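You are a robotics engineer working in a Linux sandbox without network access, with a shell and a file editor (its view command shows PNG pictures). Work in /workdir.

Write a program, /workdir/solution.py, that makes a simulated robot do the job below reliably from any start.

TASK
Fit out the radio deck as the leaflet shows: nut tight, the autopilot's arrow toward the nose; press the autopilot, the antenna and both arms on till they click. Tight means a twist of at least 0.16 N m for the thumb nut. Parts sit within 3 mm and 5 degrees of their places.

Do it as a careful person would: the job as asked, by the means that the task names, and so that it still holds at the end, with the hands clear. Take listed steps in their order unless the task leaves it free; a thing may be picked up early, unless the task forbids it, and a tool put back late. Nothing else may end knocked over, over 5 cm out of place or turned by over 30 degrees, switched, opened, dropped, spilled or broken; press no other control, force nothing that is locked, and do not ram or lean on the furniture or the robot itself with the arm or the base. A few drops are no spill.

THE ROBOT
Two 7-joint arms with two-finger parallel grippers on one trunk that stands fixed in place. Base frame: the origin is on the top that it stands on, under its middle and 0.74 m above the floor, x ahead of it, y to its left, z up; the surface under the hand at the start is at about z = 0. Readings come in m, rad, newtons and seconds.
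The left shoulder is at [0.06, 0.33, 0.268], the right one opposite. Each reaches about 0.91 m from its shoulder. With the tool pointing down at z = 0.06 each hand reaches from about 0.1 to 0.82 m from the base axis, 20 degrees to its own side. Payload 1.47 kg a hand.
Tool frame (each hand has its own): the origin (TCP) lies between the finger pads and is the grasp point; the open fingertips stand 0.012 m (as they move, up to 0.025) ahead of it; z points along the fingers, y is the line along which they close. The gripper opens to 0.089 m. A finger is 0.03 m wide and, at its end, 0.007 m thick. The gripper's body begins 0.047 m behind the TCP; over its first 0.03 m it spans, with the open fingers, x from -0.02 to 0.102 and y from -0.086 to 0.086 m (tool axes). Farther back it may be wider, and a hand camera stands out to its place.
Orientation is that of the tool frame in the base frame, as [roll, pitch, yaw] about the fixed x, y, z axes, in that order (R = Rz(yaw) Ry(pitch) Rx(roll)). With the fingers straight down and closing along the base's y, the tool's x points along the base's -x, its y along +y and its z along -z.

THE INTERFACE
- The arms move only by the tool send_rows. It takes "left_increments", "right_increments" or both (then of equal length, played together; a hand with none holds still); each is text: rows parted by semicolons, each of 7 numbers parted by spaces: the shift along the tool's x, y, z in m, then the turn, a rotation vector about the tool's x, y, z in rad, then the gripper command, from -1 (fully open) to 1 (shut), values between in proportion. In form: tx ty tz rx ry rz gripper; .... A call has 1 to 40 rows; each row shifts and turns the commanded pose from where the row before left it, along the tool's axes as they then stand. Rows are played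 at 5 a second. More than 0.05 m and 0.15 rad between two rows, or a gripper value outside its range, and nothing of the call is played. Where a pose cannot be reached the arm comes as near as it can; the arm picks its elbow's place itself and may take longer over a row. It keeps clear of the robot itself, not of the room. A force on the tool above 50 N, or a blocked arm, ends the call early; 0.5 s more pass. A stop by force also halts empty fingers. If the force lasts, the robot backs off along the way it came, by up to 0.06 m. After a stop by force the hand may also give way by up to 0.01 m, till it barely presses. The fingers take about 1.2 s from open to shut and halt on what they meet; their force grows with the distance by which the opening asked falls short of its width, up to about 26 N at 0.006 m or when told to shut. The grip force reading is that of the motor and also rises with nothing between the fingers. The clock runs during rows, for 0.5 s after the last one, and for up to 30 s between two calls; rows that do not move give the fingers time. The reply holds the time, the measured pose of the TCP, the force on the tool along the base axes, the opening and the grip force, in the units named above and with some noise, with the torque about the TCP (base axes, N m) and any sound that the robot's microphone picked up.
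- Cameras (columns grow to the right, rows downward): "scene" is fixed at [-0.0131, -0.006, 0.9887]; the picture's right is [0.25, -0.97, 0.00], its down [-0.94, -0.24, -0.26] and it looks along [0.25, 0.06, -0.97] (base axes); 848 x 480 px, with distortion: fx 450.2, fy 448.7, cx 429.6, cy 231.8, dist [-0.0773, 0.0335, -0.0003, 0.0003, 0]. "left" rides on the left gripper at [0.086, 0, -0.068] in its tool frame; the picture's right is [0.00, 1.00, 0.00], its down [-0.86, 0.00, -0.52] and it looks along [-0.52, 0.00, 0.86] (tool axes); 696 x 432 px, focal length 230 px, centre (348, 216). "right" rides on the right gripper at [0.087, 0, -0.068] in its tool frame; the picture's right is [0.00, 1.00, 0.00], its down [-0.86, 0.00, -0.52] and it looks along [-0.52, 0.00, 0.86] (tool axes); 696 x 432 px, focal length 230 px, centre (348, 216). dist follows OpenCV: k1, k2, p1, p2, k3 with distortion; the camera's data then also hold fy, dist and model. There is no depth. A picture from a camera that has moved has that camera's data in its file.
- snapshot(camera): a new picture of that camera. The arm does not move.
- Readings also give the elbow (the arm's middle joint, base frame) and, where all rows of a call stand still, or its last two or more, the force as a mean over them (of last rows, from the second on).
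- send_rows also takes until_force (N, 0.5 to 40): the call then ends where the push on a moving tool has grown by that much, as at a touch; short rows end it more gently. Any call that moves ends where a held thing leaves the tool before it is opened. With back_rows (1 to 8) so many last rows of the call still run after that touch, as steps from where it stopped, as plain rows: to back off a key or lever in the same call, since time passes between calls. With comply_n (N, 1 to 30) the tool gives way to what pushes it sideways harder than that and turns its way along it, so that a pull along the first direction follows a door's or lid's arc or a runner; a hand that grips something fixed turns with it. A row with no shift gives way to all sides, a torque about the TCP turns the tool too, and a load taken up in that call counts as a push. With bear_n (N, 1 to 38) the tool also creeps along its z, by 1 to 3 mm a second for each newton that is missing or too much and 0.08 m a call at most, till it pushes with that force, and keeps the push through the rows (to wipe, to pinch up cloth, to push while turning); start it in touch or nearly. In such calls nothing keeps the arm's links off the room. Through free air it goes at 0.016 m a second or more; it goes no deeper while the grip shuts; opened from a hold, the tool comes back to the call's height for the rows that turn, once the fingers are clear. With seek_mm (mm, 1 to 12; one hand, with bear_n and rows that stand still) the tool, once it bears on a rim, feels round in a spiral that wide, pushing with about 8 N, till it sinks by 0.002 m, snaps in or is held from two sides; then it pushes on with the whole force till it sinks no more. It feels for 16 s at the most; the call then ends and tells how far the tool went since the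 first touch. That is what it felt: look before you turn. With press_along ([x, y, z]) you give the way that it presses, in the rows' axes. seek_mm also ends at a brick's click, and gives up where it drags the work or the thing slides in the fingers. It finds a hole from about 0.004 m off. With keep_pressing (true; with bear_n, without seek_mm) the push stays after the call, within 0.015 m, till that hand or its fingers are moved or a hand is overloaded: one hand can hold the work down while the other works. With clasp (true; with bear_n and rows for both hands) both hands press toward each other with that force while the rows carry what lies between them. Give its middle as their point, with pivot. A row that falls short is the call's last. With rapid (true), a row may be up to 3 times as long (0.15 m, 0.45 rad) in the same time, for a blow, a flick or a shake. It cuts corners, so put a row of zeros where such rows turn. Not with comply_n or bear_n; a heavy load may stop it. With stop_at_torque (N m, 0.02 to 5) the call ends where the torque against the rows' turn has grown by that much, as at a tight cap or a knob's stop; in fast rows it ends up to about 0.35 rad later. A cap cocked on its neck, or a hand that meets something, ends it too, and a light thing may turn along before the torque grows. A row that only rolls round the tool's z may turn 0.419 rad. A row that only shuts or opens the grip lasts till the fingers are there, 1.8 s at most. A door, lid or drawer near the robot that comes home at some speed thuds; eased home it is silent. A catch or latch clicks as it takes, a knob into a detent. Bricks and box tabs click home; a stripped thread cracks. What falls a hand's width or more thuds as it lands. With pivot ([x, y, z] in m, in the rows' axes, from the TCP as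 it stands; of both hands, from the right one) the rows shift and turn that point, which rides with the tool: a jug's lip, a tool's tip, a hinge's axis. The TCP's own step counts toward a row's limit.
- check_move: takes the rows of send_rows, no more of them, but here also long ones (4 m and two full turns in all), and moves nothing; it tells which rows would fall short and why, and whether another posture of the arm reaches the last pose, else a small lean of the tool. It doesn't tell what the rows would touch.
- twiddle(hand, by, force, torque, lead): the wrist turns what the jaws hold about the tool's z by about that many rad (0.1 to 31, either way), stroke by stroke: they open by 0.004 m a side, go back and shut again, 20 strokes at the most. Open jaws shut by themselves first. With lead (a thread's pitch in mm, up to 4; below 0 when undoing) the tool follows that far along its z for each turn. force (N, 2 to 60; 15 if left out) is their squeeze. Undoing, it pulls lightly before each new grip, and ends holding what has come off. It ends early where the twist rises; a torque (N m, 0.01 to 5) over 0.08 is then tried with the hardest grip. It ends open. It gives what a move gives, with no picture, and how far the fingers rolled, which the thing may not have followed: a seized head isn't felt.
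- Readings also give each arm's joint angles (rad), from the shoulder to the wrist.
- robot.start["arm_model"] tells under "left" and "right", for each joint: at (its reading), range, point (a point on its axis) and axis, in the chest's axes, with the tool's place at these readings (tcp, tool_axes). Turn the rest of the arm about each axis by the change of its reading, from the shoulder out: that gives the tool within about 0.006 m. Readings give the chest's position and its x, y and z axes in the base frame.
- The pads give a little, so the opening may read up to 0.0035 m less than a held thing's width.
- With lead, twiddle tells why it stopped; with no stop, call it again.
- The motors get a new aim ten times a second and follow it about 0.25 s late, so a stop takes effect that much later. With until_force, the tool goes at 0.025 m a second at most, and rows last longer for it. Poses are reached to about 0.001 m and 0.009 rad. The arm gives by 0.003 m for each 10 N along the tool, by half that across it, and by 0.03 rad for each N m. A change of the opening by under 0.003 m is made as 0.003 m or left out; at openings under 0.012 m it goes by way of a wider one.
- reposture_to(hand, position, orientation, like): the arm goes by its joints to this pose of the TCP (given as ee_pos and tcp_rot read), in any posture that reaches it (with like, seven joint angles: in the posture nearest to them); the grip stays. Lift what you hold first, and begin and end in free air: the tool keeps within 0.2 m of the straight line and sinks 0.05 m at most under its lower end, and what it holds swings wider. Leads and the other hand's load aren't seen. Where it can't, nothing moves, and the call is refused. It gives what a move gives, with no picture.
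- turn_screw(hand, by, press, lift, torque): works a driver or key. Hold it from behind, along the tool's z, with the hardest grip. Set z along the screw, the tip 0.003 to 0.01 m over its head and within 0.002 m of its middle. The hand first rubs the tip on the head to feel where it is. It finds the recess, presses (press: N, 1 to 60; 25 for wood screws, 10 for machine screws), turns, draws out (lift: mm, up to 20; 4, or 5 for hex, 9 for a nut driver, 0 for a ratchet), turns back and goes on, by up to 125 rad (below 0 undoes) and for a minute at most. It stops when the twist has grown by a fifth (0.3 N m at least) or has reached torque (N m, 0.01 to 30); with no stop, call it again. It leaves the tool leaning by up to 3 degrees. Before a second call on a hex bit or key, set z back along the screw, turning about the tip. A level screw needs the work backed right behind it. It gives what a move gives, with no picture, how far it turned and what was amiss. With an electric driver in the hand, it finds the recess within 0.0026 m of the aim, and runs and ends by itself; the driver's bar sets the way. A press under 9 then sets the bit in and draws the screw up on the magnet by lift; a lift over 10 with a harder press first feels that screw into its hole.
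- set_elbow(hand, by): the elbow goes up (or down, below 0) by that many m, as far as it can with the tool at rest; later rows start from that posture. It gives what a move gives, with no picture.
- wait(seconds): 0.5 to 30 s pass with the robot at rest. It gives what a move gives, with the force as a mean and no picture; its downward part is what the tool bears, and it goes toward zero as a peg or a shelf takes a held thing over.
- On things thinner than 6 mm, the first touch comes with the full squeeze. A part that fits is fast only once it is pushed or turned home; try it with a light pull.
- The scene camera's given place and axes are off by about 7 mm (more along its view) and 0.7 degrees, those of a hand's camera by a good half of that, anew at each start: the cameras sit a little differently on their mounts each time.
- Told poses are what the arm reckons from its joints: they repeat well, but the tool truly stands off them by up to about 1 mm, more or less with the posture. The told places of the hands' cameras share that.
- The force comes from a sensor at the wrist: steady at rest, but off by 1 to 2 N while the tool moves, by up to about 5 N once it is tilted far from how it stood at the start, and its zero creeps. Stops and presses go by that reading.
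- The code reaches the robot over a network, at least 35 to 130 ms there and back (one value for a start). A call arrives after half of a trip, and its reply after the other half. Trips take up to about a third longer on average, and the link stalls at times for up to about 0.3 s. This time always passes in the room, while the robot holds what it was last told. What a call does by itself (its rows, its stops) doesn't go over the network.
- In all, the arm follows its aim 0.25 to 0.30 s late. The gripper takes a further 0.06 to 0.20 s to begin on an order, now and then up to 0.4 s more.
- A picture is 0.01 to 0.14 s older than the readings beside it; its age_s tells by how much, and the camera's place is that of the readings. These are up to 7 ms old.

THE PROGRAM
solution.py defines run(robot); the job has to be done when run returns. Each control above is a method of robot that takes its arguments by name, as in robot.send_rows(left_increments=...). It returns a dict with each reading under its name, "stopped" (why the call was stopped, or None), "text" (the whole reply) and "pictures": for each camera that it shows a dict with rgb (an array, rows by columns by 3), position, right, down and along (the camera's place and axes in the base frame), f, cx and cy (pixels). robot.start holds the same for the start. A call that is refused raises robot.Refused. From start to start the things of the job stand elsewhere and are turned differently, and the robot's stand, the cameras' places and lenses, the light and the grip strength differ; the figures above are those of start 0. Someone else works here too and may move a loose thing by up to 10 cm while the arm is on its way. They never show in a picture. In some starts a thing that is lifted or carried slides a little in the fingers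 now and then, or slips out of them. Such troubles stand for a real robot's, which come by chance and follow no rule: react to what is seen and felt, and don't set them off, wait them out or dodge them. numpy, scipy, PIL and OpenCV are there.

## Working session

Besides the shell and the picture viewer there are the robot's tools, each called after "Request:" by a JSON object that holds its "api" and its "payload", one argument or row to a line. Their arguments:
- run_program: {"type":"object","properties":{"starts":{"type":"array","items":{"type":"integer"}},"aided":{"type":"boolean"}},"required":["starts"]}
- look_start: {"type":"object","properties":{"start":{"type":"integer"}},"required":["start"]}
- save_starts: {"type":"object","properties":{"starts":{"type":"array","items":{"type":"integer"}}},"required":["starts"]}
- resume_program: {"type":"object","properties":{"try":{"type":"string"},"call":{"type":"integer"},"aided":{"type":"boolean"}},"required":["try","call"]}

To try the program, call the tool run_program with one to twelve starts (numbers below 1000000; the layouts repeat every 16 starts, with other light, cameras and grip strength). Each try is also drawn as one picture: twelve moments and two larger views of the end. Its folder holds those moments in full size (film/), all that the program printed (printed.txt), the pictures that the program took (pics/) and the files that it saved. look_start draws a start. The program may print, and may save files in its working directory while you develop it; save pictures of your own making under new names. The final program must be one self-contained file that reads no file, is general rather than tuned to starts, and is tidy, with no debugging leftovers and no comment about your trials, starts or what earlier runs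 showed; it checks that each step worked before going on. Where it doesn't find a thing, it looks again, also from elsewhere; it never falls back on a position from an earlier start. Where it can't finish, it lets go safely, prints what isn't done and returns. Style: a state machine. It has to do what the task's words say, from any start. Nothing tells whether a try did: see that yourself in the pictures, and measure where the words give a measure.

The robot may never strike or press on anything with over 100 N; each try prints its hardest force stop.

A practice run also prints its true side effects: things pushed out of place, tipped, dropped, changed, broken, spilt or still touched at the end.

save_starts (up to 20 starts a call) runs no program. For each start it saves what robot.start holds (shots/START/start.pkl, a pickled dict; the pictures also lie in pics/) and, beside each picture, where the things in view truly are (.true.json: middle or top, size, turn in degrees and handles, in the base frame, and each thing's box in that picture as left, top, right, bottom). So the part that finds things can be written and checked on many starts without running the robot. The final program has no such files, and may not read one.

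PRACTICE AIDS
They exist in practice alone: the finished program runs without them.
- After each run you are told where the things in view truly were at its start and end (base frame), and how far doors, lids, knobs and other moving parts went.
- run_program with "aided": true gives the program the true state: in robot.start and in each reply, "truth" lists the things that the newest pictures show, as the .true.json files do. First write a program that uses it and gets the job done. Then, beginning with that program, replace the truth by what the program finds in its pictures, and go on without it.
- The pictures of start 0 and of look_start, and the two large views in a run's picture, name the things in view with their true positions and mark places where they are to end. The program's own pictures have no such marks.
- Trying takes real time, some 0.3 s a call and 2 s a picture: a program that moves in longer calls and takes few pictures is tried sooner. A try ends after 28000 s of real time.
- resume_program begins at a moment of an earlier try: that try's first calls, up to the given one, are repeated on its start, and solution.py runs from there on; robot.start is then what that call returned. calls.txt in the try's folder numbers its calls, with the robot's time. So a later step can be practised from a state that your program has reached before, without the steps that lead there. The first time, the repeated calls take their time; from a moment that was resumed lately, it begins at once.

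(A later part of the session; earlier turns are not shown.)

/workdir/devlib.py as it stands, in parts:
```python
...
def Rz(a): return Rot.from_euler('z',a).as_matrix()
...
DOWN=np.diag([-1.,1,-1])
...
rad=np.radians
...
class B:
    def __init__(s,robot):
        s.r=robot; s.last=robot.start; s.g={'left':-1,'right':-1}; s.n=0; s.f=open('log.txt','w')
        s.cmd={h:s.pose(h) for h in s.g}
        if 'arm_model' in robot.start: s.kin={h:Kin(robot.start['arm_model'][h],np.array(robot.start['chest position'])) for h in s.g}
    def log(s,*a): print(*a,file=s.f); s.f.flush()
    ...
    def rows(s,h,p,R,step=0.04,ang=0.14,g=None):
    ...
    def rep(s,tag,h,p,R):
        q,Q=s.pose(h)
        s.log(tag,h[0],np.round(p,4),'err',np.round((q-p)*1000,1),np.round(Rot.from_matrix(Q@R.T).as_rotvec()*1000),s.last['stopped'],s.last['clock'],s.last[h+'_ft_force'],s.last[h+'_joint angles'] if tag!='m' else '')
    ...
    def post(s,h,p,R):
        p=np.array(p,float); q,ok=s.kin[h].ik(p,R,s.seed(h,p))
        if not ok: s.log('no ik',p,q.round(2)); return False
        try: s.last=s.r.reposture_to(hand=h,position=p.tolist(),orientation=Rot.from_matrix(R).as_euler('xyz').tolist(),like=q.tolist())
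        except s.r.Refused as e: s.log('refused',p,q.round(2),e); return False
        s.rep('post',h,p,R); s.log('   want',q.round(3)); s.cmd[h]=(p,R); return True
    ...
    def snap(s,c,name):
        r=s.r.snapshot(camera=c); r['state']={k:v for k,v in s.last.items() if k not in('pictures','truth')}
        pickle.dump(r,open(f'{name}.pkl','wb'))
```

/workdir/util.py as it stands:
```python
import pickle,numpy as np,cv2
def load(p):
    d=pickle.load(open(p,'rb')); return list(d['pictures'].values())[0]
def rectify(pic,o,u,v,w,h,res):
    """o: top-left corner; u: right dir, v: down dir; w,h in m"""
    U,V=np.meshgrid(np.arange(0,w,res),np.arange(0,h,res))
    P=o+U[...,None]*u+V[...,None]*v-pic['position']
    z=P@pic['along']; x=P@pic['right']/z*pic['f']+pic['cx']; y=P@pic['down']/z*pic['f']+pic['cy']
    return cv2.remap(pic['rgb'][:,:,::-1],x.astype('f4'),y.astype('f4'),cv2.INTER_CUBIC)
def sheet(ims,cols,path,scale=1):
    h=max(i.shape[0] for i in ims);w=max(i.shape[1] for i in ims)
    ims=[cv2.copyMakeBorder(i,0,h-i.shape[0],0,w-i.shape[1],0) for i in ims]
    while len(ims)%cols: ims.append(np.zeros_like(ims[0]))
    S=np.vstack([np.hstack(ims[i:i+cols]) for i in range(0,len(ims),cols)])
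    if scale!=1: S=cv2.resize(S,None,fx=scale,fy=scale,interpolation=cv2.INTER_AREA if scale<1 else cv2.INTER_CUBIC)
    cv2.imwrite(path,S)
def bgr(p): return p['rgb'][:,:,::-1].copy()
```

```bash
cd /workdir && cat fit_deck.py && cat fit_parts.py && cat shots/0/pics/*scene*.true.json | head -c 6000; ls shots/0 shots/0/pics
```

```text
from dimfit import *
from util import sheet
D=dict(H=40,T=4,W=100,tail=-62,nose=230,tap=190,nw=70,sl=42,sw=22,s1=28,s2=-28,sx=0,stx=-9.5,sty=0,cd=14,ch=7,sd=6,sh=35,
  ay=84,aL=60,aW=46,aw=4,ah=10,al=13,by=144,bL=80,bW=44,bw=4,bh=10,bl=15,ky=203,kd=20,kh=28,kf=28,kfh=3,kb=11,pw=30,pl=46,ph=1.5,ly=198,lx=-24,lw=22,ll=11)
def cradle(y,L,W,w,h,l,H):
    out=[]
    for s in (-1,1):
        out.append(prism(GREY,rectangle(w,W,s*(L-w)/2,y),H,H+h))
        for r in (-1,1): out.append(prism(GREY,rectangle(l,w,s*(L-l)/2,y+r*(W-w)/2),H,H+h))
    return out
@cached
def deck(P):
    H=P['H'];W=P['W']/2
    ol=np.array([(-W,P['tail']),(W,P['tail']),(W,P['tap']),(P['nw']/2,P['nose']),(-P['nw']/2,P['nose']),(-W,P['tap'])])
    S=[prism(CHAR,ol,H-P['T'],H-0.1),mark(WOOD,ol,H-0.1)]
    S[0].edges=S[0].edges[:6]
    for y in (P['s1'],P['s2']): S.append(mark(CHAR,rectangle(P['sl'],P['sw'],P['sx'],y),H))
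    S+=[lathe(STEEL,[(H,P['cd']),(H+P['ch'],P['cd'])],P['stx'],P['sty']),lathe(STEEL,[(H,P['sd']),(H+P['sh'],P['sd'])],P['stx'],P['sty'],12)]
    S+=cradle(P['ay'],P['aL'],P['aW'],P['aw'],P['ah'],P['al'],H)+cradle(P['by'],P['bL'],P['bW'],P['bw'],P['bh'],P['bl'],H)
    S+=[lathe(GREY,[(H,P['kf']),(H+P['kfh'],P['kf'])],0,P['ky']),lathe(GREY,[(H,P['kd']),(H+P['kh'],P['kd'])],0,P['ky']),mark(BLACK,circle(P['kb'],0,P['ky']),H+P['kh'])]
    S+=[prism(SKY,rectangle(P['pl'],P['pw'],0,P['ay']),H,H+P['ph'])]
    return Shape(S)
def fingers_rough(w):
    return Shape([prism(UNKNOWN,rectangle(34,22,0,s*(w/2+10)),-30,27) for s in (-1,1)]+[prism(UNKNOWN,rectangle(40,60,0,s*(w/2+28)),-60,-5) for s in (-1,1)])
FR=fingers_rough(89)
if __name__=='__main__':
    V=[View(p) for p in sorted(glob.glob('runs/007_start0/deck*.pkl'))]
    print(len(V)); M=np.mean([inverse(v.tool('left'))@v.told for v in V],0); print(M.round(5))
    P=dict(D,dx=310.5,dy=41,da=0); P.update({k:0 for k in six('c',1,1)}); P['f']=0
    def mk(i,v):
        def fn(P):
            cam=v.told@tw(P,f'_v{i}')@tw(P,'c'); v.f=229.8+P['f']
            return deck(P),inverse(cam)@flat_pose(P['dx']/1000,P['dy']/1000,P['da']/1000),[(FR,inverse(M@tw(P,'c')))]
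        return v,fn
    T=[mk(i,v) for i,v in enumerate(V)]
    free=dict(six('c',4,10),dx=10,dy=10,da=30)
    P,O=dimfit(P,free,T,[12,8,5,3])
    free.update({k:3 for k in D if k not in('sty','lx','ly','lw','ll')})
    P,O=dimfit(P,free,T,[6,5,4,3,3,2,2])
    pickle.dump(P,open('deckP.pkl','wb'))
    sheet([draw(V[i],[O[i]],(50,0,650,330),1.6) for i in (0,3,7,9)],2,'view/a.png')
from fit_deck import *
P0=pickle.load(open('deckP2.pkl','rb'))
def fing_(w,tip,P):
    S=[]
    def ol(hw,tip,r,ln): return np.array([(-hw,tip-ln),(hw,tip-ln),(hw,tip-r),(hw-0.3*r,tip-0.3*r),(hw-r,tip),(r-hw,tip),(0.3*r-hw,tip-0.3*r),(-hw,tip-r)])
    for s in (-1,1):
        S.append(prism(BLACK,ol(P['pw_']/2,tip-P['pt'],P['pr'],P['len']-2*P['pt']),s*w/2,s*(w/2+P['pth']),(0,2,1)))
        S.append(prism(BLACK,ol(P['fw']/2,tip,P['r'],P['len']),s*(w/2+P['pth']),s*(w/2+P['th']),(0,2,1)))
        S.append(prism(BLACK,ol(P['bw_']/2,tip-P['b0'],P['br'],45),s*(w/2+P['th']),s*(w/2+P['bth']),(0,2,1)))
        S.append(prism(UNKNOWN,rectangle(28,70,0,s*(w/2+39)),tip-90,tip-39))
    return Shape(S)
FD=dict(pw_=29,pt=0.7,pr=3,pth=2,len=39,fw=31,r=4,th=7,bw_=17,b0=8,br=7,bth=13.5)
@cached
def fing(P): return fing_(P['w'],P['tip'],P)
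def tipz(w): return np.interp(w,[0,11,22,36,53,71,89],[24.7,25.2,25.2,24.4,21.2,17,11.6])
@cached
def servo(P):
    S=[block(BLUE,P['L'],P['Wd'],[(0,P['c']),(P['c'],0),(P['h']-P['c2'],0),(P['h'],P['c2'])]),prism(BLUE,rectangle(P['tl'],P['tw']),P['t0'],P['t1']),
       lathe(BLUE,[(P['h'],P['bd']),(P['bh_'],P['bd'])],P['x']),lathe(GOLD,[(P['bh_'],P['gd']),(P['gh']-0.8,P['gd']),(P['gh'],P['gd']-1.6)],P['x'],0,12)]
    for s in (-1,1): S.append(mark(WHITE,rectangle(P['ll'],P['lh'],0,P['lz']),s*P['Wd']/2,s,(0,2,1)))
    return Shape(S)
@cached
def bar(P):
    S=[prism(RED,rectangle(P['L'],P['Wd']),P['h0'],P['h'])]+[block(RED,P['lt'],P['Wd'],[(0,0.8),(0.8,0),(P['h0'],0)],s*(P['L']-P['lt'])/2) for s in (-1,1)]
    return Shape(S+[mark(BLACK,circle(P['d'],sides=12),P['h']),mark(BLACK,circle(P['d2'],sides=12),P['h0'],-1)])
@cached
def arm(P):
    L=P['L']/2;e=P['e']/2;w=P['Wd']/2
    return Shape([lathe(WHITE,[(0,P['d']-1),(0.5,P['d']),(P['h0'],P['d'])]),prism(WHITE,np.array([(-L,-e),(0,-w),(L,-e),(L,e),(0,w),(-L,e)]),P['h0'],P['h']),mark(GREY,circle(P['d2'],sides=12),0,-1)])
@cached
def nut(P): return Shape([lathe(BLACK,[(0,P['d0']),(P['h0'],P['d0'])]),lathe(BLACK,[(P['h0'],P['d']),(P['h'],P['d'])]),mark(BLACK,circle(P['d2'],sides=12),P['h'])])
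@cached
def autopilot(P):
    h=P['h']
    S=[block(BLACK,P['L'],P['Wd'],[(0,P['c']),(P['c'],0),(h-P['c2'],0),(h,P['c2'])]),mark(WHITE,np.array([(P['ax']-P['a1'],P['y1']),(P['ax']+P['a1'],P['y1']),(P['ax'],P['y2'])]),h),
       mark(WHITE,rectangle(2*P['a0'],P['y1']-P['y0'],P['ax'],(P['y1']+P['y0'])/2),h)]
    for s in (-1,1): S.append(mark(STEEL,rectangle(P['qw'],P['qh'],s*P['qy'],P['qz']),P['L']/2,1,(1,2,0)))
    return Shape(S)
@cached
def battery(P):
    h=P['h'];c=P['c']
    return Shape([block(ORANGE,P['L'],P['Wd'],[(0,c),(c,0),(h-c,0),(h,c)]),mark(GREY,rectangle(P['ll'],P['lw']),h)])
@cached
def antenna(P): return Shape([lathe(BLACK,[(0,P['d0']-2),(1,P['d0']),(P['h0'],P['d0'])],sides=12),lathe(WHITE,[(P['h0'],P['d']-P['k0']),(P['h0']+P['e0'],P['d']),(P['h']-P['e1'],P['d']),(P['h'],P['d']-P['k1'])],sides=24)])
@cached
def strip(P):
    S=[block(GREY,P['L'],P['Wd'],[(0,0),(P['h']-1,0),(P['h'],1)])]
    S+=[lathe(GREY,[(P['h'],P['d0']),(P['h0'],P['d0'])],0,0,12),lathe(STEEL,[(P['h0'],P['d1']),(P['h1'],P['d1'])],0,0,12)]
    return Shape(S)
@cached
def holder(P): return Shape([lathe(GREY,[(0,P['d']),(P['h0'],P['d'])],sides=24),lathe(GREY,[(P['h0'],P['d0']),(P['h'],P['d0'])]),mark(BLACK,circle(P['d2'],sides=12),P['h'])])
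def calib(paths,hand):
    V=[View(p) for p in paths]
    M=np.mean([inverse(v.tool(hand))@v.told for v in V],0); M[:3,:3]=Rotation.from_matrix(M[:3,:3]).as_matrix()
    P=dict(P0); P.update({k:0 for k in six('c',1,1)}); P['H']=34.7
    def mk(v): return v,lambda P:(deck(P),inverse(v.told@tw(P,'c'))@flat_pose(P['dx']/1000,P['dy']/1000,P['da']/1000),[(FR,inverse(M@tw(P,'c')))])
    P,O=dimfit(P,dict(six('c',4,10),dx=10,dy=10,da=30),[mk(v) for v in V],[14,10,8,5,3,2])
    return M,tw(P,'c')
def box(v,t,sh,m=1.25):
    c=apply(t,sh.middle); u=v.project(c); r=sh.radius/c[2]*v.f*m
    return (u[0]-r,u[1]-r,u[0]+r,u[1]+r)
def show(T,O,P,sel,size=270):
    out=[]
    for i in sel:
        v,fn=T[i]; sh,t,_=fn(P); b=box(v,t,sh); b=[max(0,int(k)) for k in b]
        out.append(draw(v,[O[i]],b,size/max(b[2]-b[0],b[3]-b[1]),2.0))
    return out
if __name__=='__main__':
    M7,C7=calib(sorted(glob.glob('runs/007_start0/deck*.pkl')),'left')
    M8,C8=calib(sorted(glob.glob('runs/008_start4/deck*.pkl')),'left')
    pickle.dump((M7,C7,M8,C8),open('cal.pkl','wb'))
    ims=[]
    def part(nm,fn,dims,fixed,T0,run,tags,C,M,side=()):
        print('==',nm)
        P=dict(dims); T=[]; free=six('o',3,30)
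        for k in free: P[k]=0
        def mk(v,i):
            w=v.state['left_opening']*1000; F=fing_(w,tipz(w),FD)
            return v,lambda P:(fn(P),inverse(v.told@C)@T0@tw(P,'o'),[(F,inverse(M@C))])
        for i,tg in enumerate(tags): T.append(mk(View(f'runs/{run}/{tg}.pkl'),i))
        free.update(o3=3,o4=3) if abs(T0[2,2])>0.99 else None
        P,O=dimfit(P,free,T,[8,6,4,3],2,False)
        if side:
            g=View(f'runs/{run}/{nm}_grip.pkl'); hold=inverse(g.tool('left'))@T0@tw(P,'o'); w=g.state['left_opening']*1000; F=fing_(w,tipz(w),FD)
            def mk2(v,i):
                B=inverse(v.told)@v.tool('left')
                return v,lambda P:(fn(P),B@tw(P,f'_s{i}')@hold,[(F,B@tw(P,f'_s{i}'))])
            for i in side:
                v=View(f'runs/{run}/{nm}_{i}.pkl'); t=mk2(v,i); f=six(f'_s{i}',4,12)
                for k in f: P[k]=0
                P,_=dimfit(P,f,[t,(v,lambda P,t=t:(lambda r:(*r[2][0],[r[:2]]))(t[1](P)))],[20,14,10,6,4,3],2,False)
                T.append(t); free.update(six(f'_s{i}',2,10))
        free.update({k:1.5 for k in dims if k not in fixed})
        P,O=dimfit(P,free,T,[5,4,3,3,2,2],2)
        ims.extend((show(T,O,P,range(len(T)))+[np.zeros((5,5,3),'u1')]*7)[:7])
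    L=['look0','look1','hover','at']
    def tg(nm,L=L): return [f'{nm}_{t}' for t in L]
    part('servo',servo,dict(L=40,Wd=20,c=1,c2=0.8,h=37,tl=54,tw=20,t0=27.5,t1=30,bd=13,bh_=39,x=10,gd=6,gh=44.5,ll=30,lh=18,lz=14),('Wd',),flat_pose(.312,-.219,rad(-42)),'008_start4',tg('servo'),C8,M8,(0,1,2))
    part('bar',bar,dict(L=86,Wd=13,h0=6,h=13,lt=4,d=7,d2=7),('Wd',),flat_pose(.255,-.101,rad(158)),'008_start4',tg('bar'),C8,M8,(0,1,4))
    part('arm',arm,dict(L=36,e=7,Wd=12,d=12,h0=6,h=10,d2=6.5),('Wd',),flat_pose(.205,.095,rad(-8),.014),'008_start4',tg('arm'),C8,M8,(1,2,3,4))
    part('nut',nut,dict(d0=13,h0=9,d=24.5,h=20,d2=6),('h',),flat_pose(.394,.255,0),'007_start0',tg('nut',['hover','at']),C7,M7,(0,2))
    part('antenna',antenna,dict(d0=10,h0=45,d=42,k0=3,e0=1.5,h=58,e1=3,k1=6),('d',),pose((.506,.401,.021),turn(X*rad(90))),'008_start4',tg('antenna'),C8,M8,(0,4,5))
    sheet(ims,7,'view/a.png')
{"time_s": 0.0, "things": [{"name": "tail servo", "centre": [0.27, -0.152, 0.022], "size": [0.054, 0.02, 0.044], "yaw": -102.0, "tilt": 0, "foot_top_z": [0.0, 0.045], "box": [512, 231, 538, 250]}, {"name": "tail servo", "centre": [0.372, -0.183, 0.022], "size": [0.054, 0.02, 0.044], "yaw": -96.0, "tilt": 0, "foot_top_z": [0.0, 0.045], "box": [535, 193, 560, 211]}, {"name": "clamp bar", "centre": [0.167, -0.119, 0.007], "size": [0.086, 0.013, 0.013], "yaw": 131.0, "tilt": 0, "foot_top_z": [0.0, 0.013], "box": [481, 271, 519, 294]}, {"name": "battery pack", "centre": [0.405, 0.187, 0.01], "size": [0.034, 0.07, 0.02], "yaw": 40.0, "tilt": 0, "foot_top_z": [0.0, 0.02], "box": [377, 141, 410, 166]}, {"name": "servo arm", "centre": [0.163, 0.072, 0.019], "size": [0.012, 0.036, 0.01], "yaw": -108.0, "tilt": 0, "foot_top_z": [0.014, 0.024], "box": [409, 255, 421, 269]}, {"name": "servo arm",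 "centre": [0.13, -0.031, 0.019], "size": [0.012, 0.036, 0.01], "yaw": -108.0, "tilt": 0, "foot_top_z": [0.014, 0.024], "box": [452, 281, 463, 296]}, {"name": "thumb nut", "centre": [0.394, 0.255, 0.01], "size": [0.025, 0.025, 0.02], "yaw": -177.0, "tilt": 0, "foot_top_z": [0.0, 0.02], "box": [359, 144, 370, 157]}, {"name": "autopilot", "centre": [0.176, 0.139, 0.009], "size": [0.036, 0.05, 0.017], "yaw": 84.0, "tilt": 0, "foot_top_z": [0.0, 0.017], "box": [375, 237, 399, 264]}, {"name": "satellite antenna", "centre": [0.21, 0.353, 0.021], "size": [0.042, 0.042, 0.058], "yaw": -147.0, "tilt": 90, "foot_top_z": [0.0, 0.042], "box": [288, 198, 307, 217]}, {"name": "antenna holder", "centre": [0.402, 0.335, 0.01], "size": [0.048, 0.048, 0.02], "yaw": -90.0, "tilt": 0, "foot_top_z": [0.0, 0.02], "box": [324, 133, 345, 152]}, {"name": "radio deck leaflet", "centre": [0.572, 0.118, 0.133], "size": [0.42, 0.193, 0.265], "yaw": -92.0, "tilt": 0, "foot_top_z": [0.0, 0.265], "box": [346, -17, 537, 156]}, {"name": "receiver box", "centre": [0.337, 0.51, 0.009], "size": [0.064, 0.042, 0.018], "yaw": 0.0, "tilt": 0, "foot_top_z": [0.0, 0.018], "box": [242, 134, 270, 165]}, {"name": "blue mailer right lid wing", "centre": [0.342, 0.62, 0.002], "handles": [[0.353, 0.597, 0.002]], "moves": "turns", "axis": [-1.0, 0.0, 0.0], "pivot": [0.34, 0.643, 0.002], "now": 0.0, "shut_open": [90.0, 0.0], "box": [213, 126, 233, 154]}, {"name": "yellow lead plug", "centre": [0.319, -0.272, 0.005], "size": [0.015, 0.01, 0.03], "yaw": -90.0, "tilt": 90, "foot_top_z": [0.0, 0.01], "box": [575, 227, 584, 242]}, {"name": "blue mailer right back ear", "centre": [0.254, 0.61, 0.002], "handles": [[0.25, 0.591, 0.002]], "moves": "turns", "axis": [-1.0, 0.0, 0.0], "pivot": [0.256, 0.635, 0.002], "now": 0.0, "shut_open":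 [90.0, 0.0], "box": [194, 161, 220, 185]}, {"name": "blue mailer right inner wall", "centre": [0.167, 0.531, 0.002], "handles": [[0.167, 0.508, 0.002]], "moves": "turns", "axis": [-1.0, 0.0, 0.0], "pivot": [0.167, 0.562, 0.002], "now": 0.0, "shut_open": [90.0, 0.0], "box": [208, 189, 244, 233]}]}shots/0:
pics
start.pkl

shots/0/pics:
000_left.json
000_left.png
000_left.true.json
000_right.json
000_right.png
000_right.true.json
000_scene.json
000_scene.png
000_scene.true.json
```

View /workdir/start0/pics/000_scene.png

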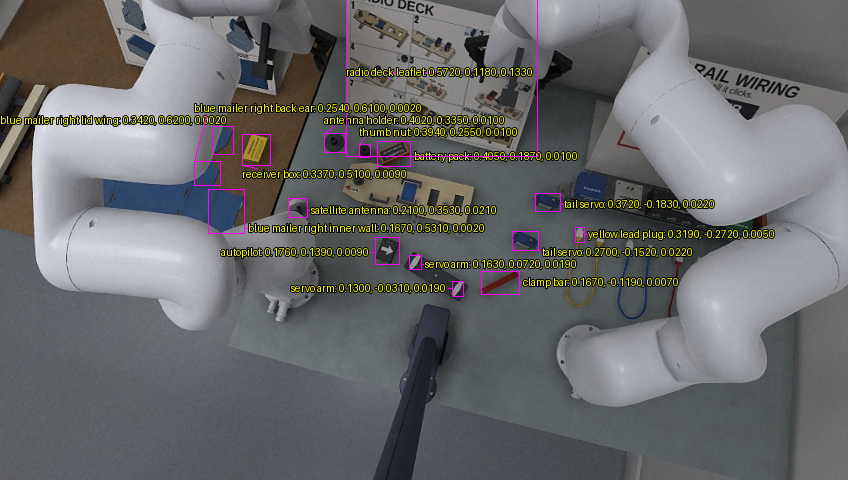

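```bash
cd /workdir && python - <<'E'
import json,glob
names=['tail servo','clamp bar','thumb nut','servo arm','battery pack','autopilot','satellite antenna','antenna holder','radio deck leaflet']
for s in range(16):
    T={}
    for f in glob.glob(f'shots/{s}/pics/*.true.json'):
        for t in json.load(open(f))['things']:
            if 'centre' in t: T[(t['name'],tuple(t['centre']))]=t
    out=[]
    for n in names:
        for (k,c),t in T.items():
            if k==n: out.append('%s(%d,%d;%d%s)'%(''.join(w[0] for w in n.split()) if ' ' in n else 'ap',c[0]*1000,c[1]*1000,t['yaw'],',t%d'%t['tilt'] if t['tilt'] else ''))
    print(s,' '.join(out))
print(sorted({t['name'] for s in range(16) for f in glob.glob(f'shots/{s}/pics/*.true.json') for t in json.load(open(f))['things'] if 'mailer' not in t['name']}))
E
ls view runs/004_start4 runs/008_start4 | head -120
```

```text
0 ts(270,-152;-102) ts(372,-183;-96) cb(167,-119;131) tn(394,255;-177) sa(163,72;-108) sa(130,-31;-108) bp(405,187;40) ap(176,139;84) sa(210,353;-147,t90) ah(402,335;-90) rdl(572,118;-92)
1 ts(150,276;144) ts(424,166;37) cb(251,142;-40) tn(456,491;-94) sa(257,413;-89) sa(259,305;-89) bp(202,673;18) ap(360,541;-49) sa(167,582;96,t90)
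2 ts(315,1;44) ts(209,225;15) cb(422,200;-171) tn(387,258;-83) sa(180,120;-81) sa(198,13;-81) bp(176,422;175) ap(280,395;140) sa(300,476;-154,t90) rdl(578,252;-90)
3 ts(440,-16;167) ts(447,106;24) cb(254,336;-112) tn(251,-38;-135) sa(173,234;-76) sa(199,129;-76) bp(341,375;-145) ap(478,277;4) sa(473,454;121,t90) ah(452,385;-90) rdl(628,211;-92)
4 ts(120,21;-80) ts(312,-219;-42) cb(255,-101;158) tn(397,221;-95,t90) sa(205,95;-98) sa(189,-12;-98) bp(80,164;-166) ap(273,335;-162) sa(506,372;90,t90) ah(402,335;-90) rdl(572,30;-92)
5 ts(243,211;-56) ts(431,205;-1) cb(88,66;65) tn(82,96;-121,t62) sa(221,127;-94) sa(213,19;-94) bp(173,251;-27) ap(446,468;-28) sa(479,139;-47,t70) ah(452,385;-90) rdl(606,157;-89)
6 ts(182,-84;99) ts(374,-107;160) cb(158,271;91) tn(226,258;76) sa(159,143;-127) sa(94,56;-127) bp(64,227;-128) ap(260,335;135) sa(339,283;174,t90) ah(402,335;-90) rdl(562,115;-92)
7 ts(452,211;60) ts(458,88;-61) cb(104,104;-168) tn(235,323;-167) sa(246,131;-75) sa(275,27;-75) bp(294,420;-43) ap(254,216;37) sa(122,211;-169,t90) ah(452,385;-90) rdl(601,146;-89)
8 ts(390,25;-10) ts(460,190;-81) cb(107,211;139) tn(274,180;-136) sa(243,223;-96) sa(232,115;-96) bp(157,421;-152) ap(290,343;48) sa(372,504;71,t90) ah(452,485;-90) rdl(618,289;-94)
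9 ts(233,478;-48) ts(409,56;-107) cb(197,536;166) tn(162,487;67) sa(232,282;-129) sa(164,197;-129) bp(367,434;98) ap(374,529;46) sa(472,201;79,t90) rdl(622,219;-90)
10 ts(477,115;-149) ts(437,196;-136) cb(304,64;-134) tn(478,412;124) sa(196,200;-80) sa(215,94;-80) bp(202,363;-71) sa(445,315;179) ah(452,485;-90) rdl(631,242;-90)
11 ts(188,140;-143) ts(434,316;-146) cb(233,449;65) tn(171,296;12) sa(237,368;-91) sa(235,260;-91) bp(214,602;9) ap(363,540;-90) sa(158,508;46,t90)
12 ts(459,218;121) ts(288,-136;-46) cb(114,148;-10) tn(453,-25;-104) sa(209,145;-97) sa(196,38;-97) bp(199,373;90) ap(171,267;-164) sa(322,372;-87,t90) ah(452,385;-90) rdl(613,212;-85)
13 ts(349,190;-99) ts(185,284;-7) cb(149,196;-83) tn(176,214;154) sa(170,445;-62) sa(220,349;-62) bp(212,545;-62) ap(302,639;176) sa(409,424;30,t90)
14 ts(475,-60;54) ts(303,-93;87) cb(134,100;-33) tn(393,20;94) sa(217,89;-66) sa(261,-9;-66) bp(244,351;109) ap(168,258;160) sa(450,198;19,t90) ah(452,385;-90) rdl(632,153;-89)
15 ts(112,35;129) ts(186,123;86) cb(262,266;-108) tn(347,-163;64) sa(252,116;-87) sa(259,9;-87) bp(470,215;167) ap(309,353;-110) sa(465,306;45,t90) ah(452,385;-90) rdl(623,232;-92)
['antenna holder', 'autopilot', 'battery pack', 'blue lead plug', 'clamp bar', 'peg strip', 'radio deck leaflet', 'receiver box', 'satellite antenna', 'servo arm', 'tail servo', 'thumb nut', 'wiring chart', 'yellow lead plug', 'yellow signal lead']
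runs/004_start4:
calls.txt
deck30_-5.pkl
deck30_15.pkl
deck30_25.pkl
deck30_5.pkl
deck40_-5.pkl
deck40_15.pkl
deck40_25.pkl
deck40_5.pkl
film
film.png
leaf0_0.pkl
leaf0_1.pkl
leaf0_2.pkl
leaf1_0.pkl
leaf1_1.pkl
leaf1_2.pkl
leaf2_0.pkl
leaf2_1.pkl
leaf2_2.pkl
pics
printed.txt
solution.py

runs/008_start4:
antenna_0.pkl
antenna_1.pkl
antenna_2.pkl
antenna_3.pkl
antenna_4.pkl
antenna_5.pkl
antenna_at.pkl
antenna_grip.pkl
antenna_held.pkl
antenna_hover.pkl
antenna_look0.pkl
antenna_look1.pkl
antenna_look2.pkl
arm_0.pkl
arm_1.pkl
arm_2.pkl
arm_3.pkl
arm_4.pkl
arm_5.pkl
arm_at.pkl
arm_grip.pkl
arm_held.pkl
arm_hover.pkl
arm_look0.pkl
arm_look1.pkl
arm_look2.pkl
bar_0.pkl
bar_1.pkl
bar_2.pkl
bar_3.pkl
bar_4.pkl
bar_5.pkl
bar_at.pkl
bar_grip.pkl
bar_held.pkl
bar_hover.pkl
bar_look0.pkl
bar_look1.pkl
bar_look2.pkl
calls.txt
deck00.pkl
deck01.pkl
deck02.pkl
deck03.pkl
deck04.pkl
deck05.pkl
film
film.png
gripper_180_45.pkl
gripper_270_12.pkl
gripper_270_45.pkl
gripper_270_89.pkl
log.txt
nut_0.pkl
nut_1.pkl
nut_2.pkl
nut_3.pkl
nut_4.pkl
nut_5.pkl
nut_at.pkl
nut_grip.pkl
nut_held.pkl
nut_hover.pkl
nut_look0.pkl
nut_look1.pkl
nut_look2.pkl
pics
printed.txt
servo_0.pkl
servo_1.pkl
servo_2.pkl
servo_3.pkl
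servo_4.pkl
servo_5.pkl
servo_at.pkl
servo_grip.pkl
servo_held.pkl
servo_hover.pkl
servo_look0.pkl
servo_look1.pkl
servo_look2.pkl
solution.py

view:
a.png
b.png
deck30.png
deck40.png
leaf0.png
leaf1.png
leaf2.png
sc0.png
sc1.png
sc2.png
```

```bash
cd /workdir && python - <<'E'
import cv2
from util import sheet
ims=[cv2.imread(f'shots/{s}/pics/000_scene.png') for s in range(16)]
sheet(ims[:8],2,'view/a.png',0.9); sheet(ims[8:],2,'view/b.png',0.9)
E
```

```text
(no output)
```

View /workdir/view/a.png

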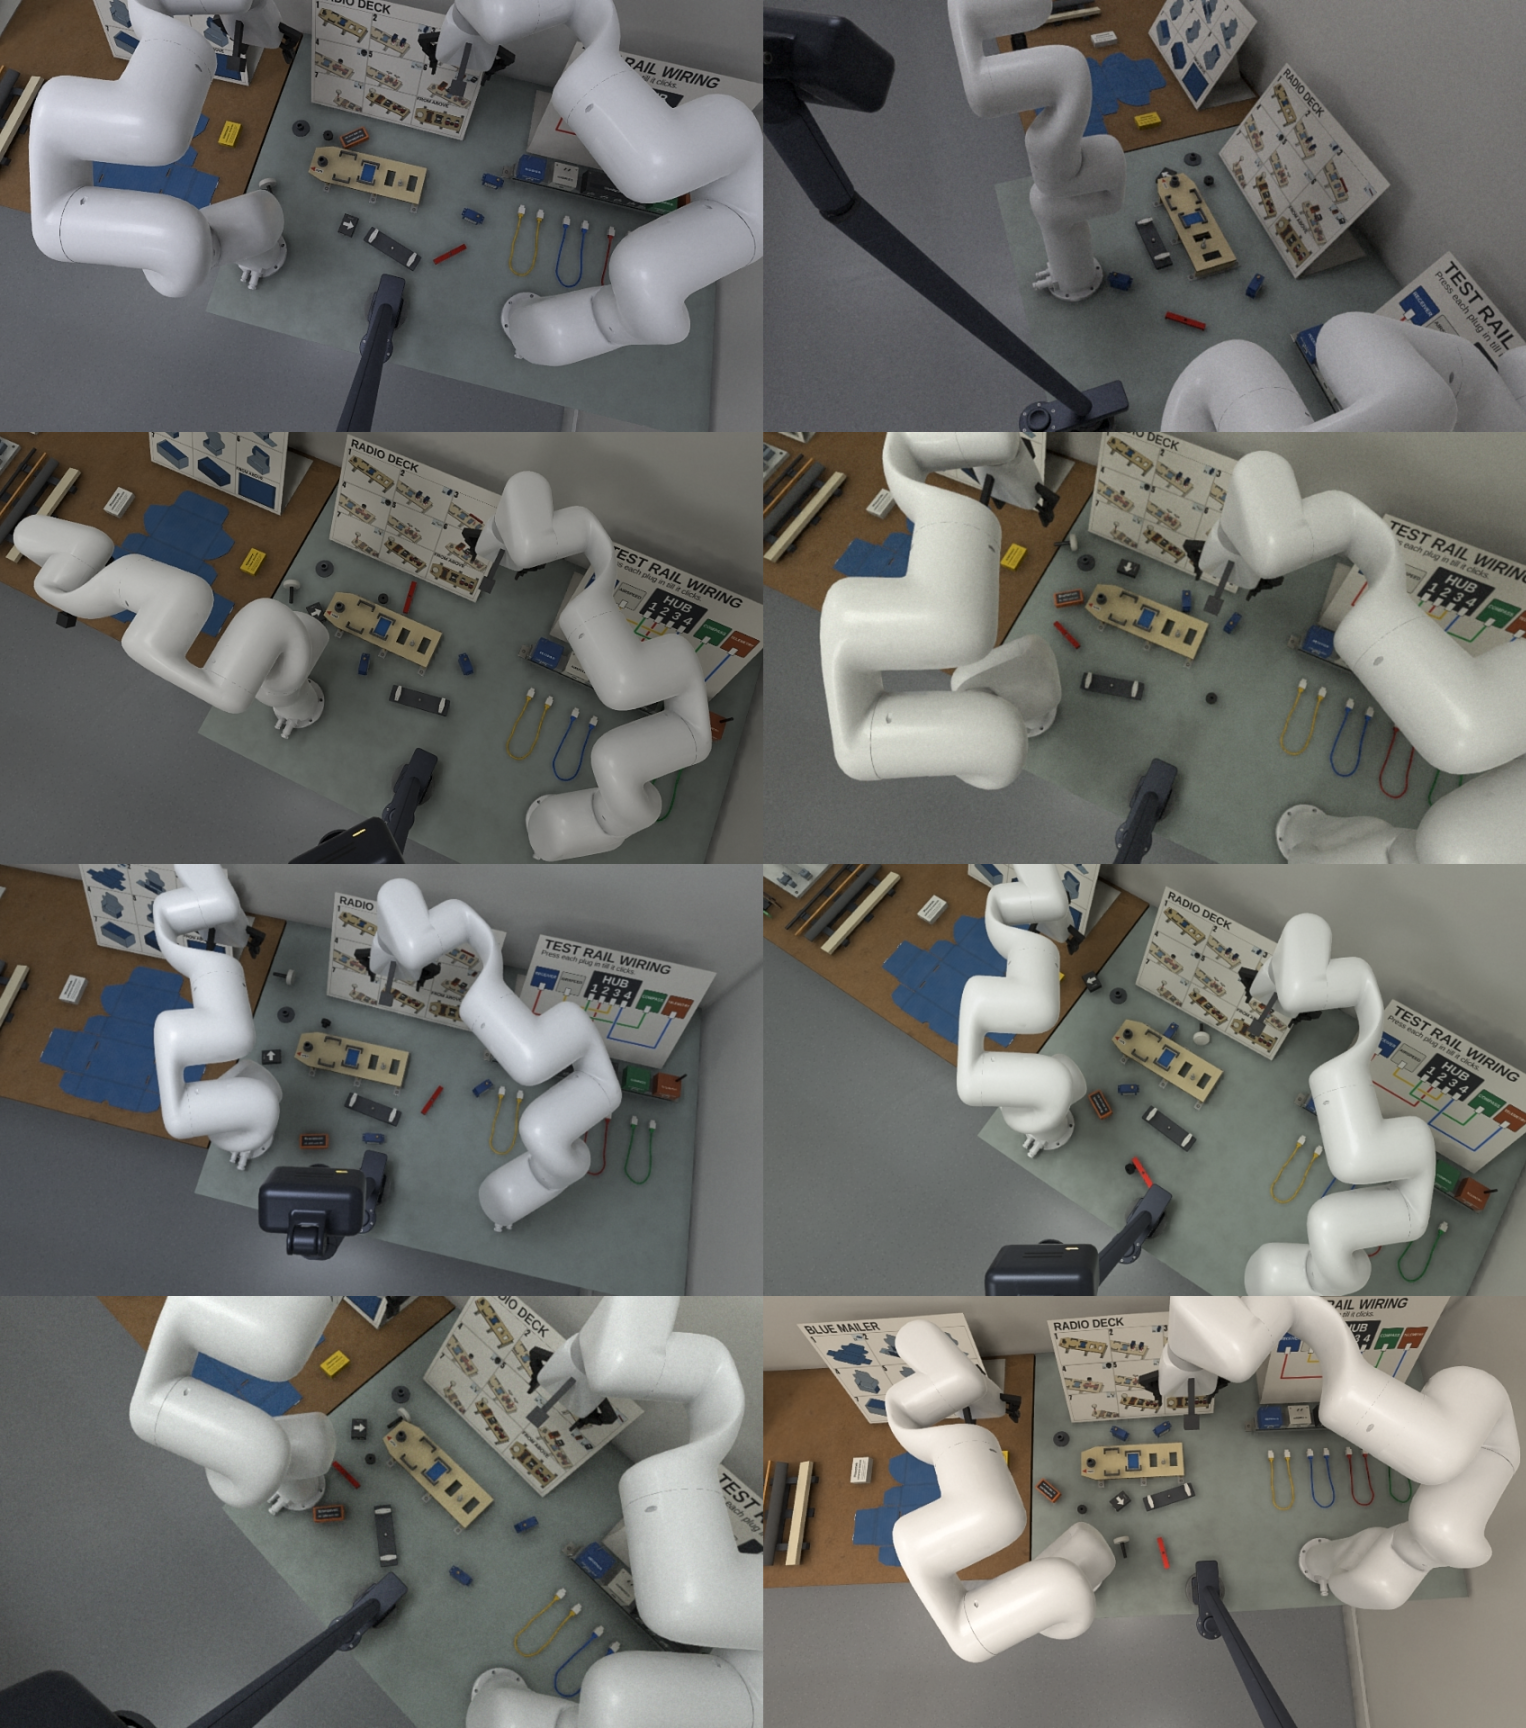

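View /workdir/view/b.png

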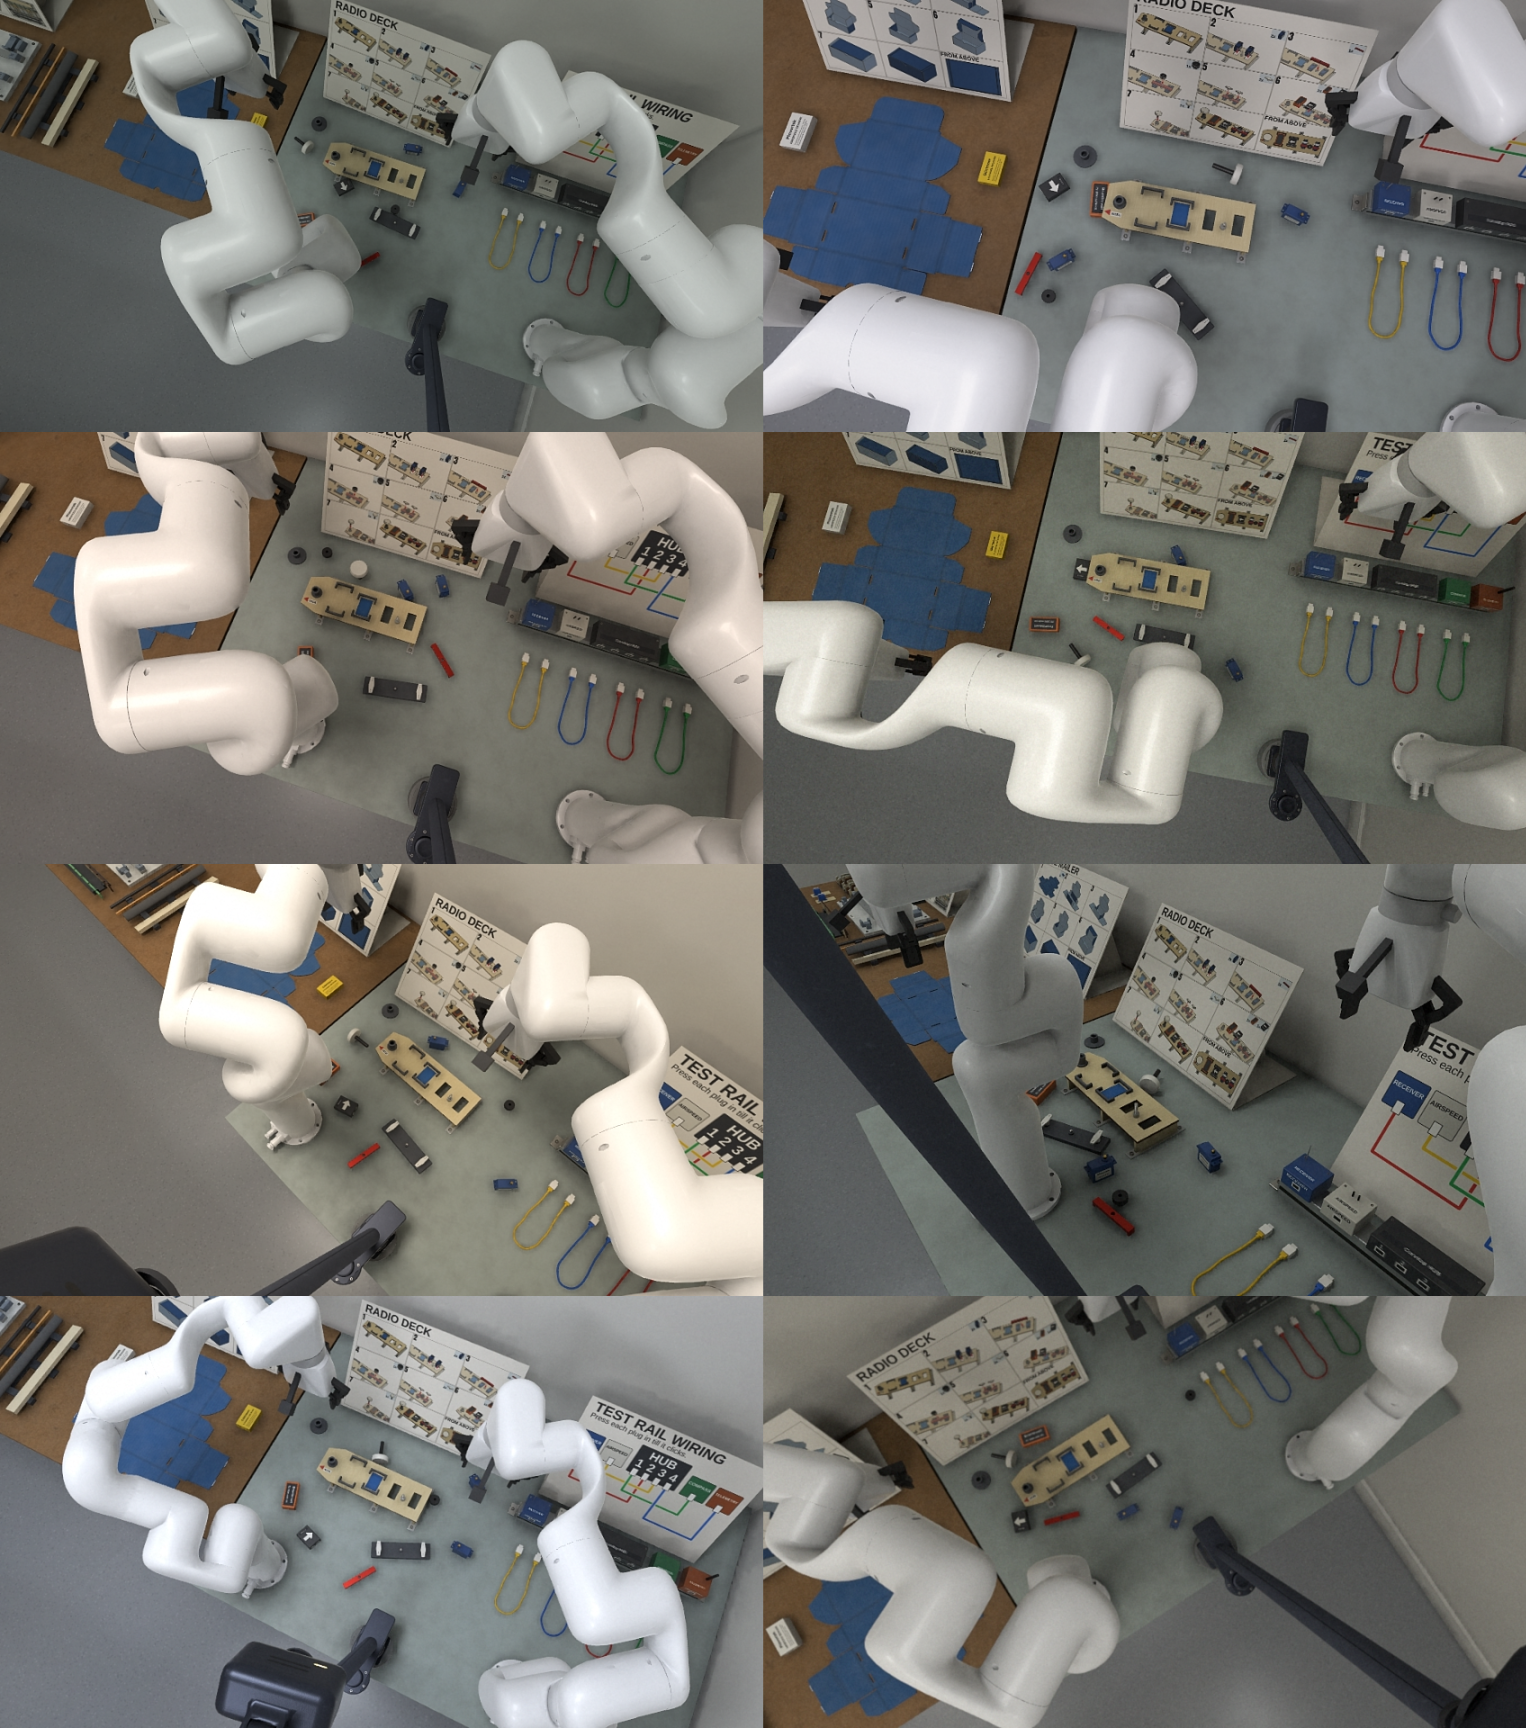

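View /workdir/view/leaf1.png

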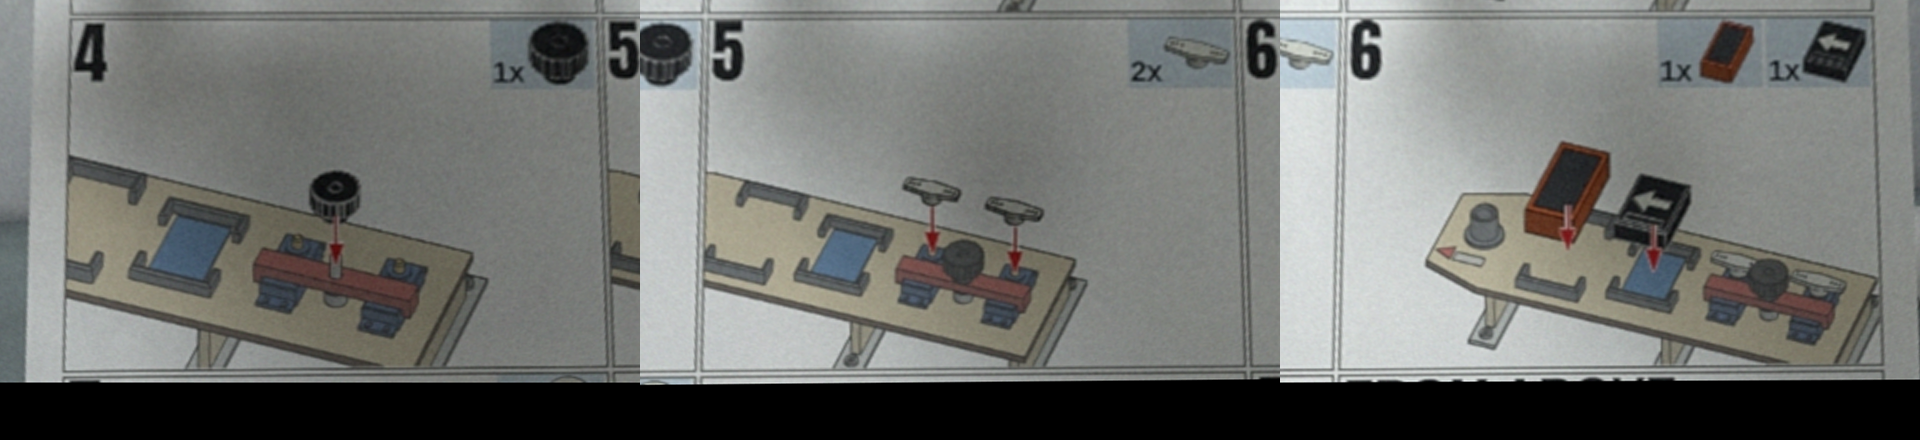

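```bash
cd /workdir && cat > solution.py <<'E'
import sys; sys.path.insert(0,'/workdir')
from devlib import *
import warnings; warnings.simplefilter('ignore')
def run(robot):
    b=B(robot); h='left'
    b.post('right',[0.40,-0.33,0.33],Rz(rad(90))@DOWN)
    b.post(h,[0.33,0.33,0.15],Rz(np.pi)@DOWN)
    def check(p,R):
        return robot.check_move(left_increments=';'.join(b.rows(h,np.array(p),R,step=0.1,ang=0.5)))['text']
    k=0
    for r in (0.21,0.19,0.17,0.15,0.13,0.11):
        for yaw in (180,135,90,45):
            t=check([0.06+r,0.33,0.03],Rz(rad(yaw))@DOWN)
            b.log(r,yaw,t.replace('\n',' | '))
    for r in (0.17,0.14):
      for like in (None,[0,0,0,2.8,3.1,-0.3,0],[0,0,0,2.8,1.5,0.3,1.5],[0.5,0,-0.5,2.8,1.5,0.3,1.5]):
        p=np.array([0.06+r,0.33,0.12]); R=Rz(np.pi)@DOWN
        b.post(h,[0.33,0.33,0.15],Rz(np.pi)@DOWN)
        try:
            kw={'like':like} if like else {}
            b.last=robot.reposture_to(hand=h,position=p.tolist(),orientation=Rot.from_matrix(R).as_euler('xyz').tolist(),**kw)
        except robot.Refused as e:
            b.log('refused',r,like,e); continue
        b.cmd[h]=(p,R); b.rep('near',h,p,R); b.log(like,b.last['left_elbow'])
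        b.log('  ',check(p-[0,0,0.09],R).replace('\n',' | '))
        b.snap('right',f'r{k}'); k+=1
    m=robot.start['arm_model']['left']
    for k in m: b.log(k,np.round(m[k],4).tolist())
E
```

```text
(no output)
```

Request:
{"api": "run_program", "payload": {
  "starts": [4]
}}

```text
start 4: the program crashed; ended at 41 s after 54 calls; force stops 0; side effects: none; picture: runs/009_start4/film.png
truly, at the start (base frame, m): tail servo middle [0.12, 0.021, 0.022], turned -80.0 degrees; tail servo middle [0.312, -0.219, 0.022], turned -42.0 degrees; clamp bar middle [0.255, -0.101, 0.007], turned 158.0 degrees; battery pack middle [0.08, 0.164, 0.01], turned -166.0 degrees; servo arm middle [0.205, 0.095, 0.019], turned -98.0 degrees; servo arm middle [0.189, -0.012, 0.019], turned -98.0 degrees; thumb nut middle [0.397, 0.221, 0.012], turned -95.0 degrees; autopilot middle [0.273, 0.335, 0.009], turned -162.0 degrees; satellite antenna middle [0.506, 0.372, 0.021], turned 90.0 degrees; radio deck leaflet middle [0.572, 0.03, 0.133], turned -92.0 degrees; antenna holder middle [0.402, 0.335, 0.01], turned -90.0 degrees; receiver box middle [0.337, 0.51, 0.009], turned 0.0 degrees; peg strip middle [0.197, 0.041, 0.01], turned -98.0 degrees; blue mailer right lid wing middle [0.342, 0.62, 0.002], turned to 0.0 degrees (shut 90.0, open 0.0); blue mailer right back ear middle [0.253, 0.61, 0.002], turned to 0.0 degrees (shut 90.0, open 0.0); blue mailer right inner wall middle [0.167, 0.531, 0.002], turned to 0.0 degrees (shut 90.0, open 0.0)
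truly, at the end (base frame, m): tail servo middle [0.12, 0.021, 0.022], turned -80.0 degrees; tail servo middle [0.312, -0.219, 0.022], turned -42.0 degrees; clamp bar middle [0.255, -0.101, 0.007], turned 158.0 degrees; battery pack middle [0.08, 0.164, 0.01], turned -166.0 degrees; servo arm middle [0.205, 0.095, 0.019], turned -98.0 degrees; servo arm middle [0.189, -0.012, 0.019], turned -98.0 degrees; thumb nut middle [0.397, 0.221, 0.012], turned -95.0 degrees; autopilot middle [0.273, 0.335, 0.009], turned -162.0 degrees; satellite antenna middle [0.506, 0.372, 0.021], turned 90.0 degrees; antenna holder middle [0.402, 0.335, 0.01], turned -90.0 degrees; receiver box middle [0.337, 0.51, 0.009], turned 0.0 degrees; blue mailer right inner wall middle [0.167, 0.531, 0.002], turned to 0.0 degrees (shut 90.0, open 0.0); blue mailer right wall top middle [0.167, 0.565, 0.002], turned to 0.0 degrees (shut 90.0, open 0.0); blue mailer right lid wing middle [0.342, 0.62, 0.002], turned to 0.0 degrees (shut 90.0, open 0.0); blue mailer right back ear middle [0.253, 0.61, 0.002], turned to 0.0 degrees (shut 90.0, open 0.0); wiring chart middle [0.578, -0.47, 0.133], turned -90.0 degrees
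truly, parts that move: blue mailer right lid wing turns from 90 (shut) to 0 (open) degrees: 0 at the start, 0 to 0 on the way, 0 at the end; blue mailer right back ear turns from 90 (shut) to 0 (open) degrees: 0 at the start, 0 to 0 on the way, 0 at the end; blue mailer right inner wall turns from 90 (shut) to 0 (open) degrees: 0 at the start, 0 to 0 on the way, 0 at the end; blue mailer right outer wall turns from 90 (shut) to 0 (open) degrees: -0 at the start, -0 to -0 on the way, -0 at the end; blue mailer right front ear turns from 90 (shut) to 0 (open) degrees: -0 at the start, -0 to -0 on the way, -0 at the end; blue mailer right wall top turns from 90 (shut) to 0 (open) degrees: 0 at the start, 0 to 0 on the way, 0 at the end
Traceback (most recent call last):
  File "solution.py", line 28, in run
    for k in m: b.log(k,np.round(m[k],4).tolist())
                        ~~~~~~~~^^^^^^^^
numpy._core._exceptions._UFuncOutputCastingError: Cannot cast ufunc 'multiply' output from dtype('float64') to dtype('bool') with casting rule 'same_kind'
```

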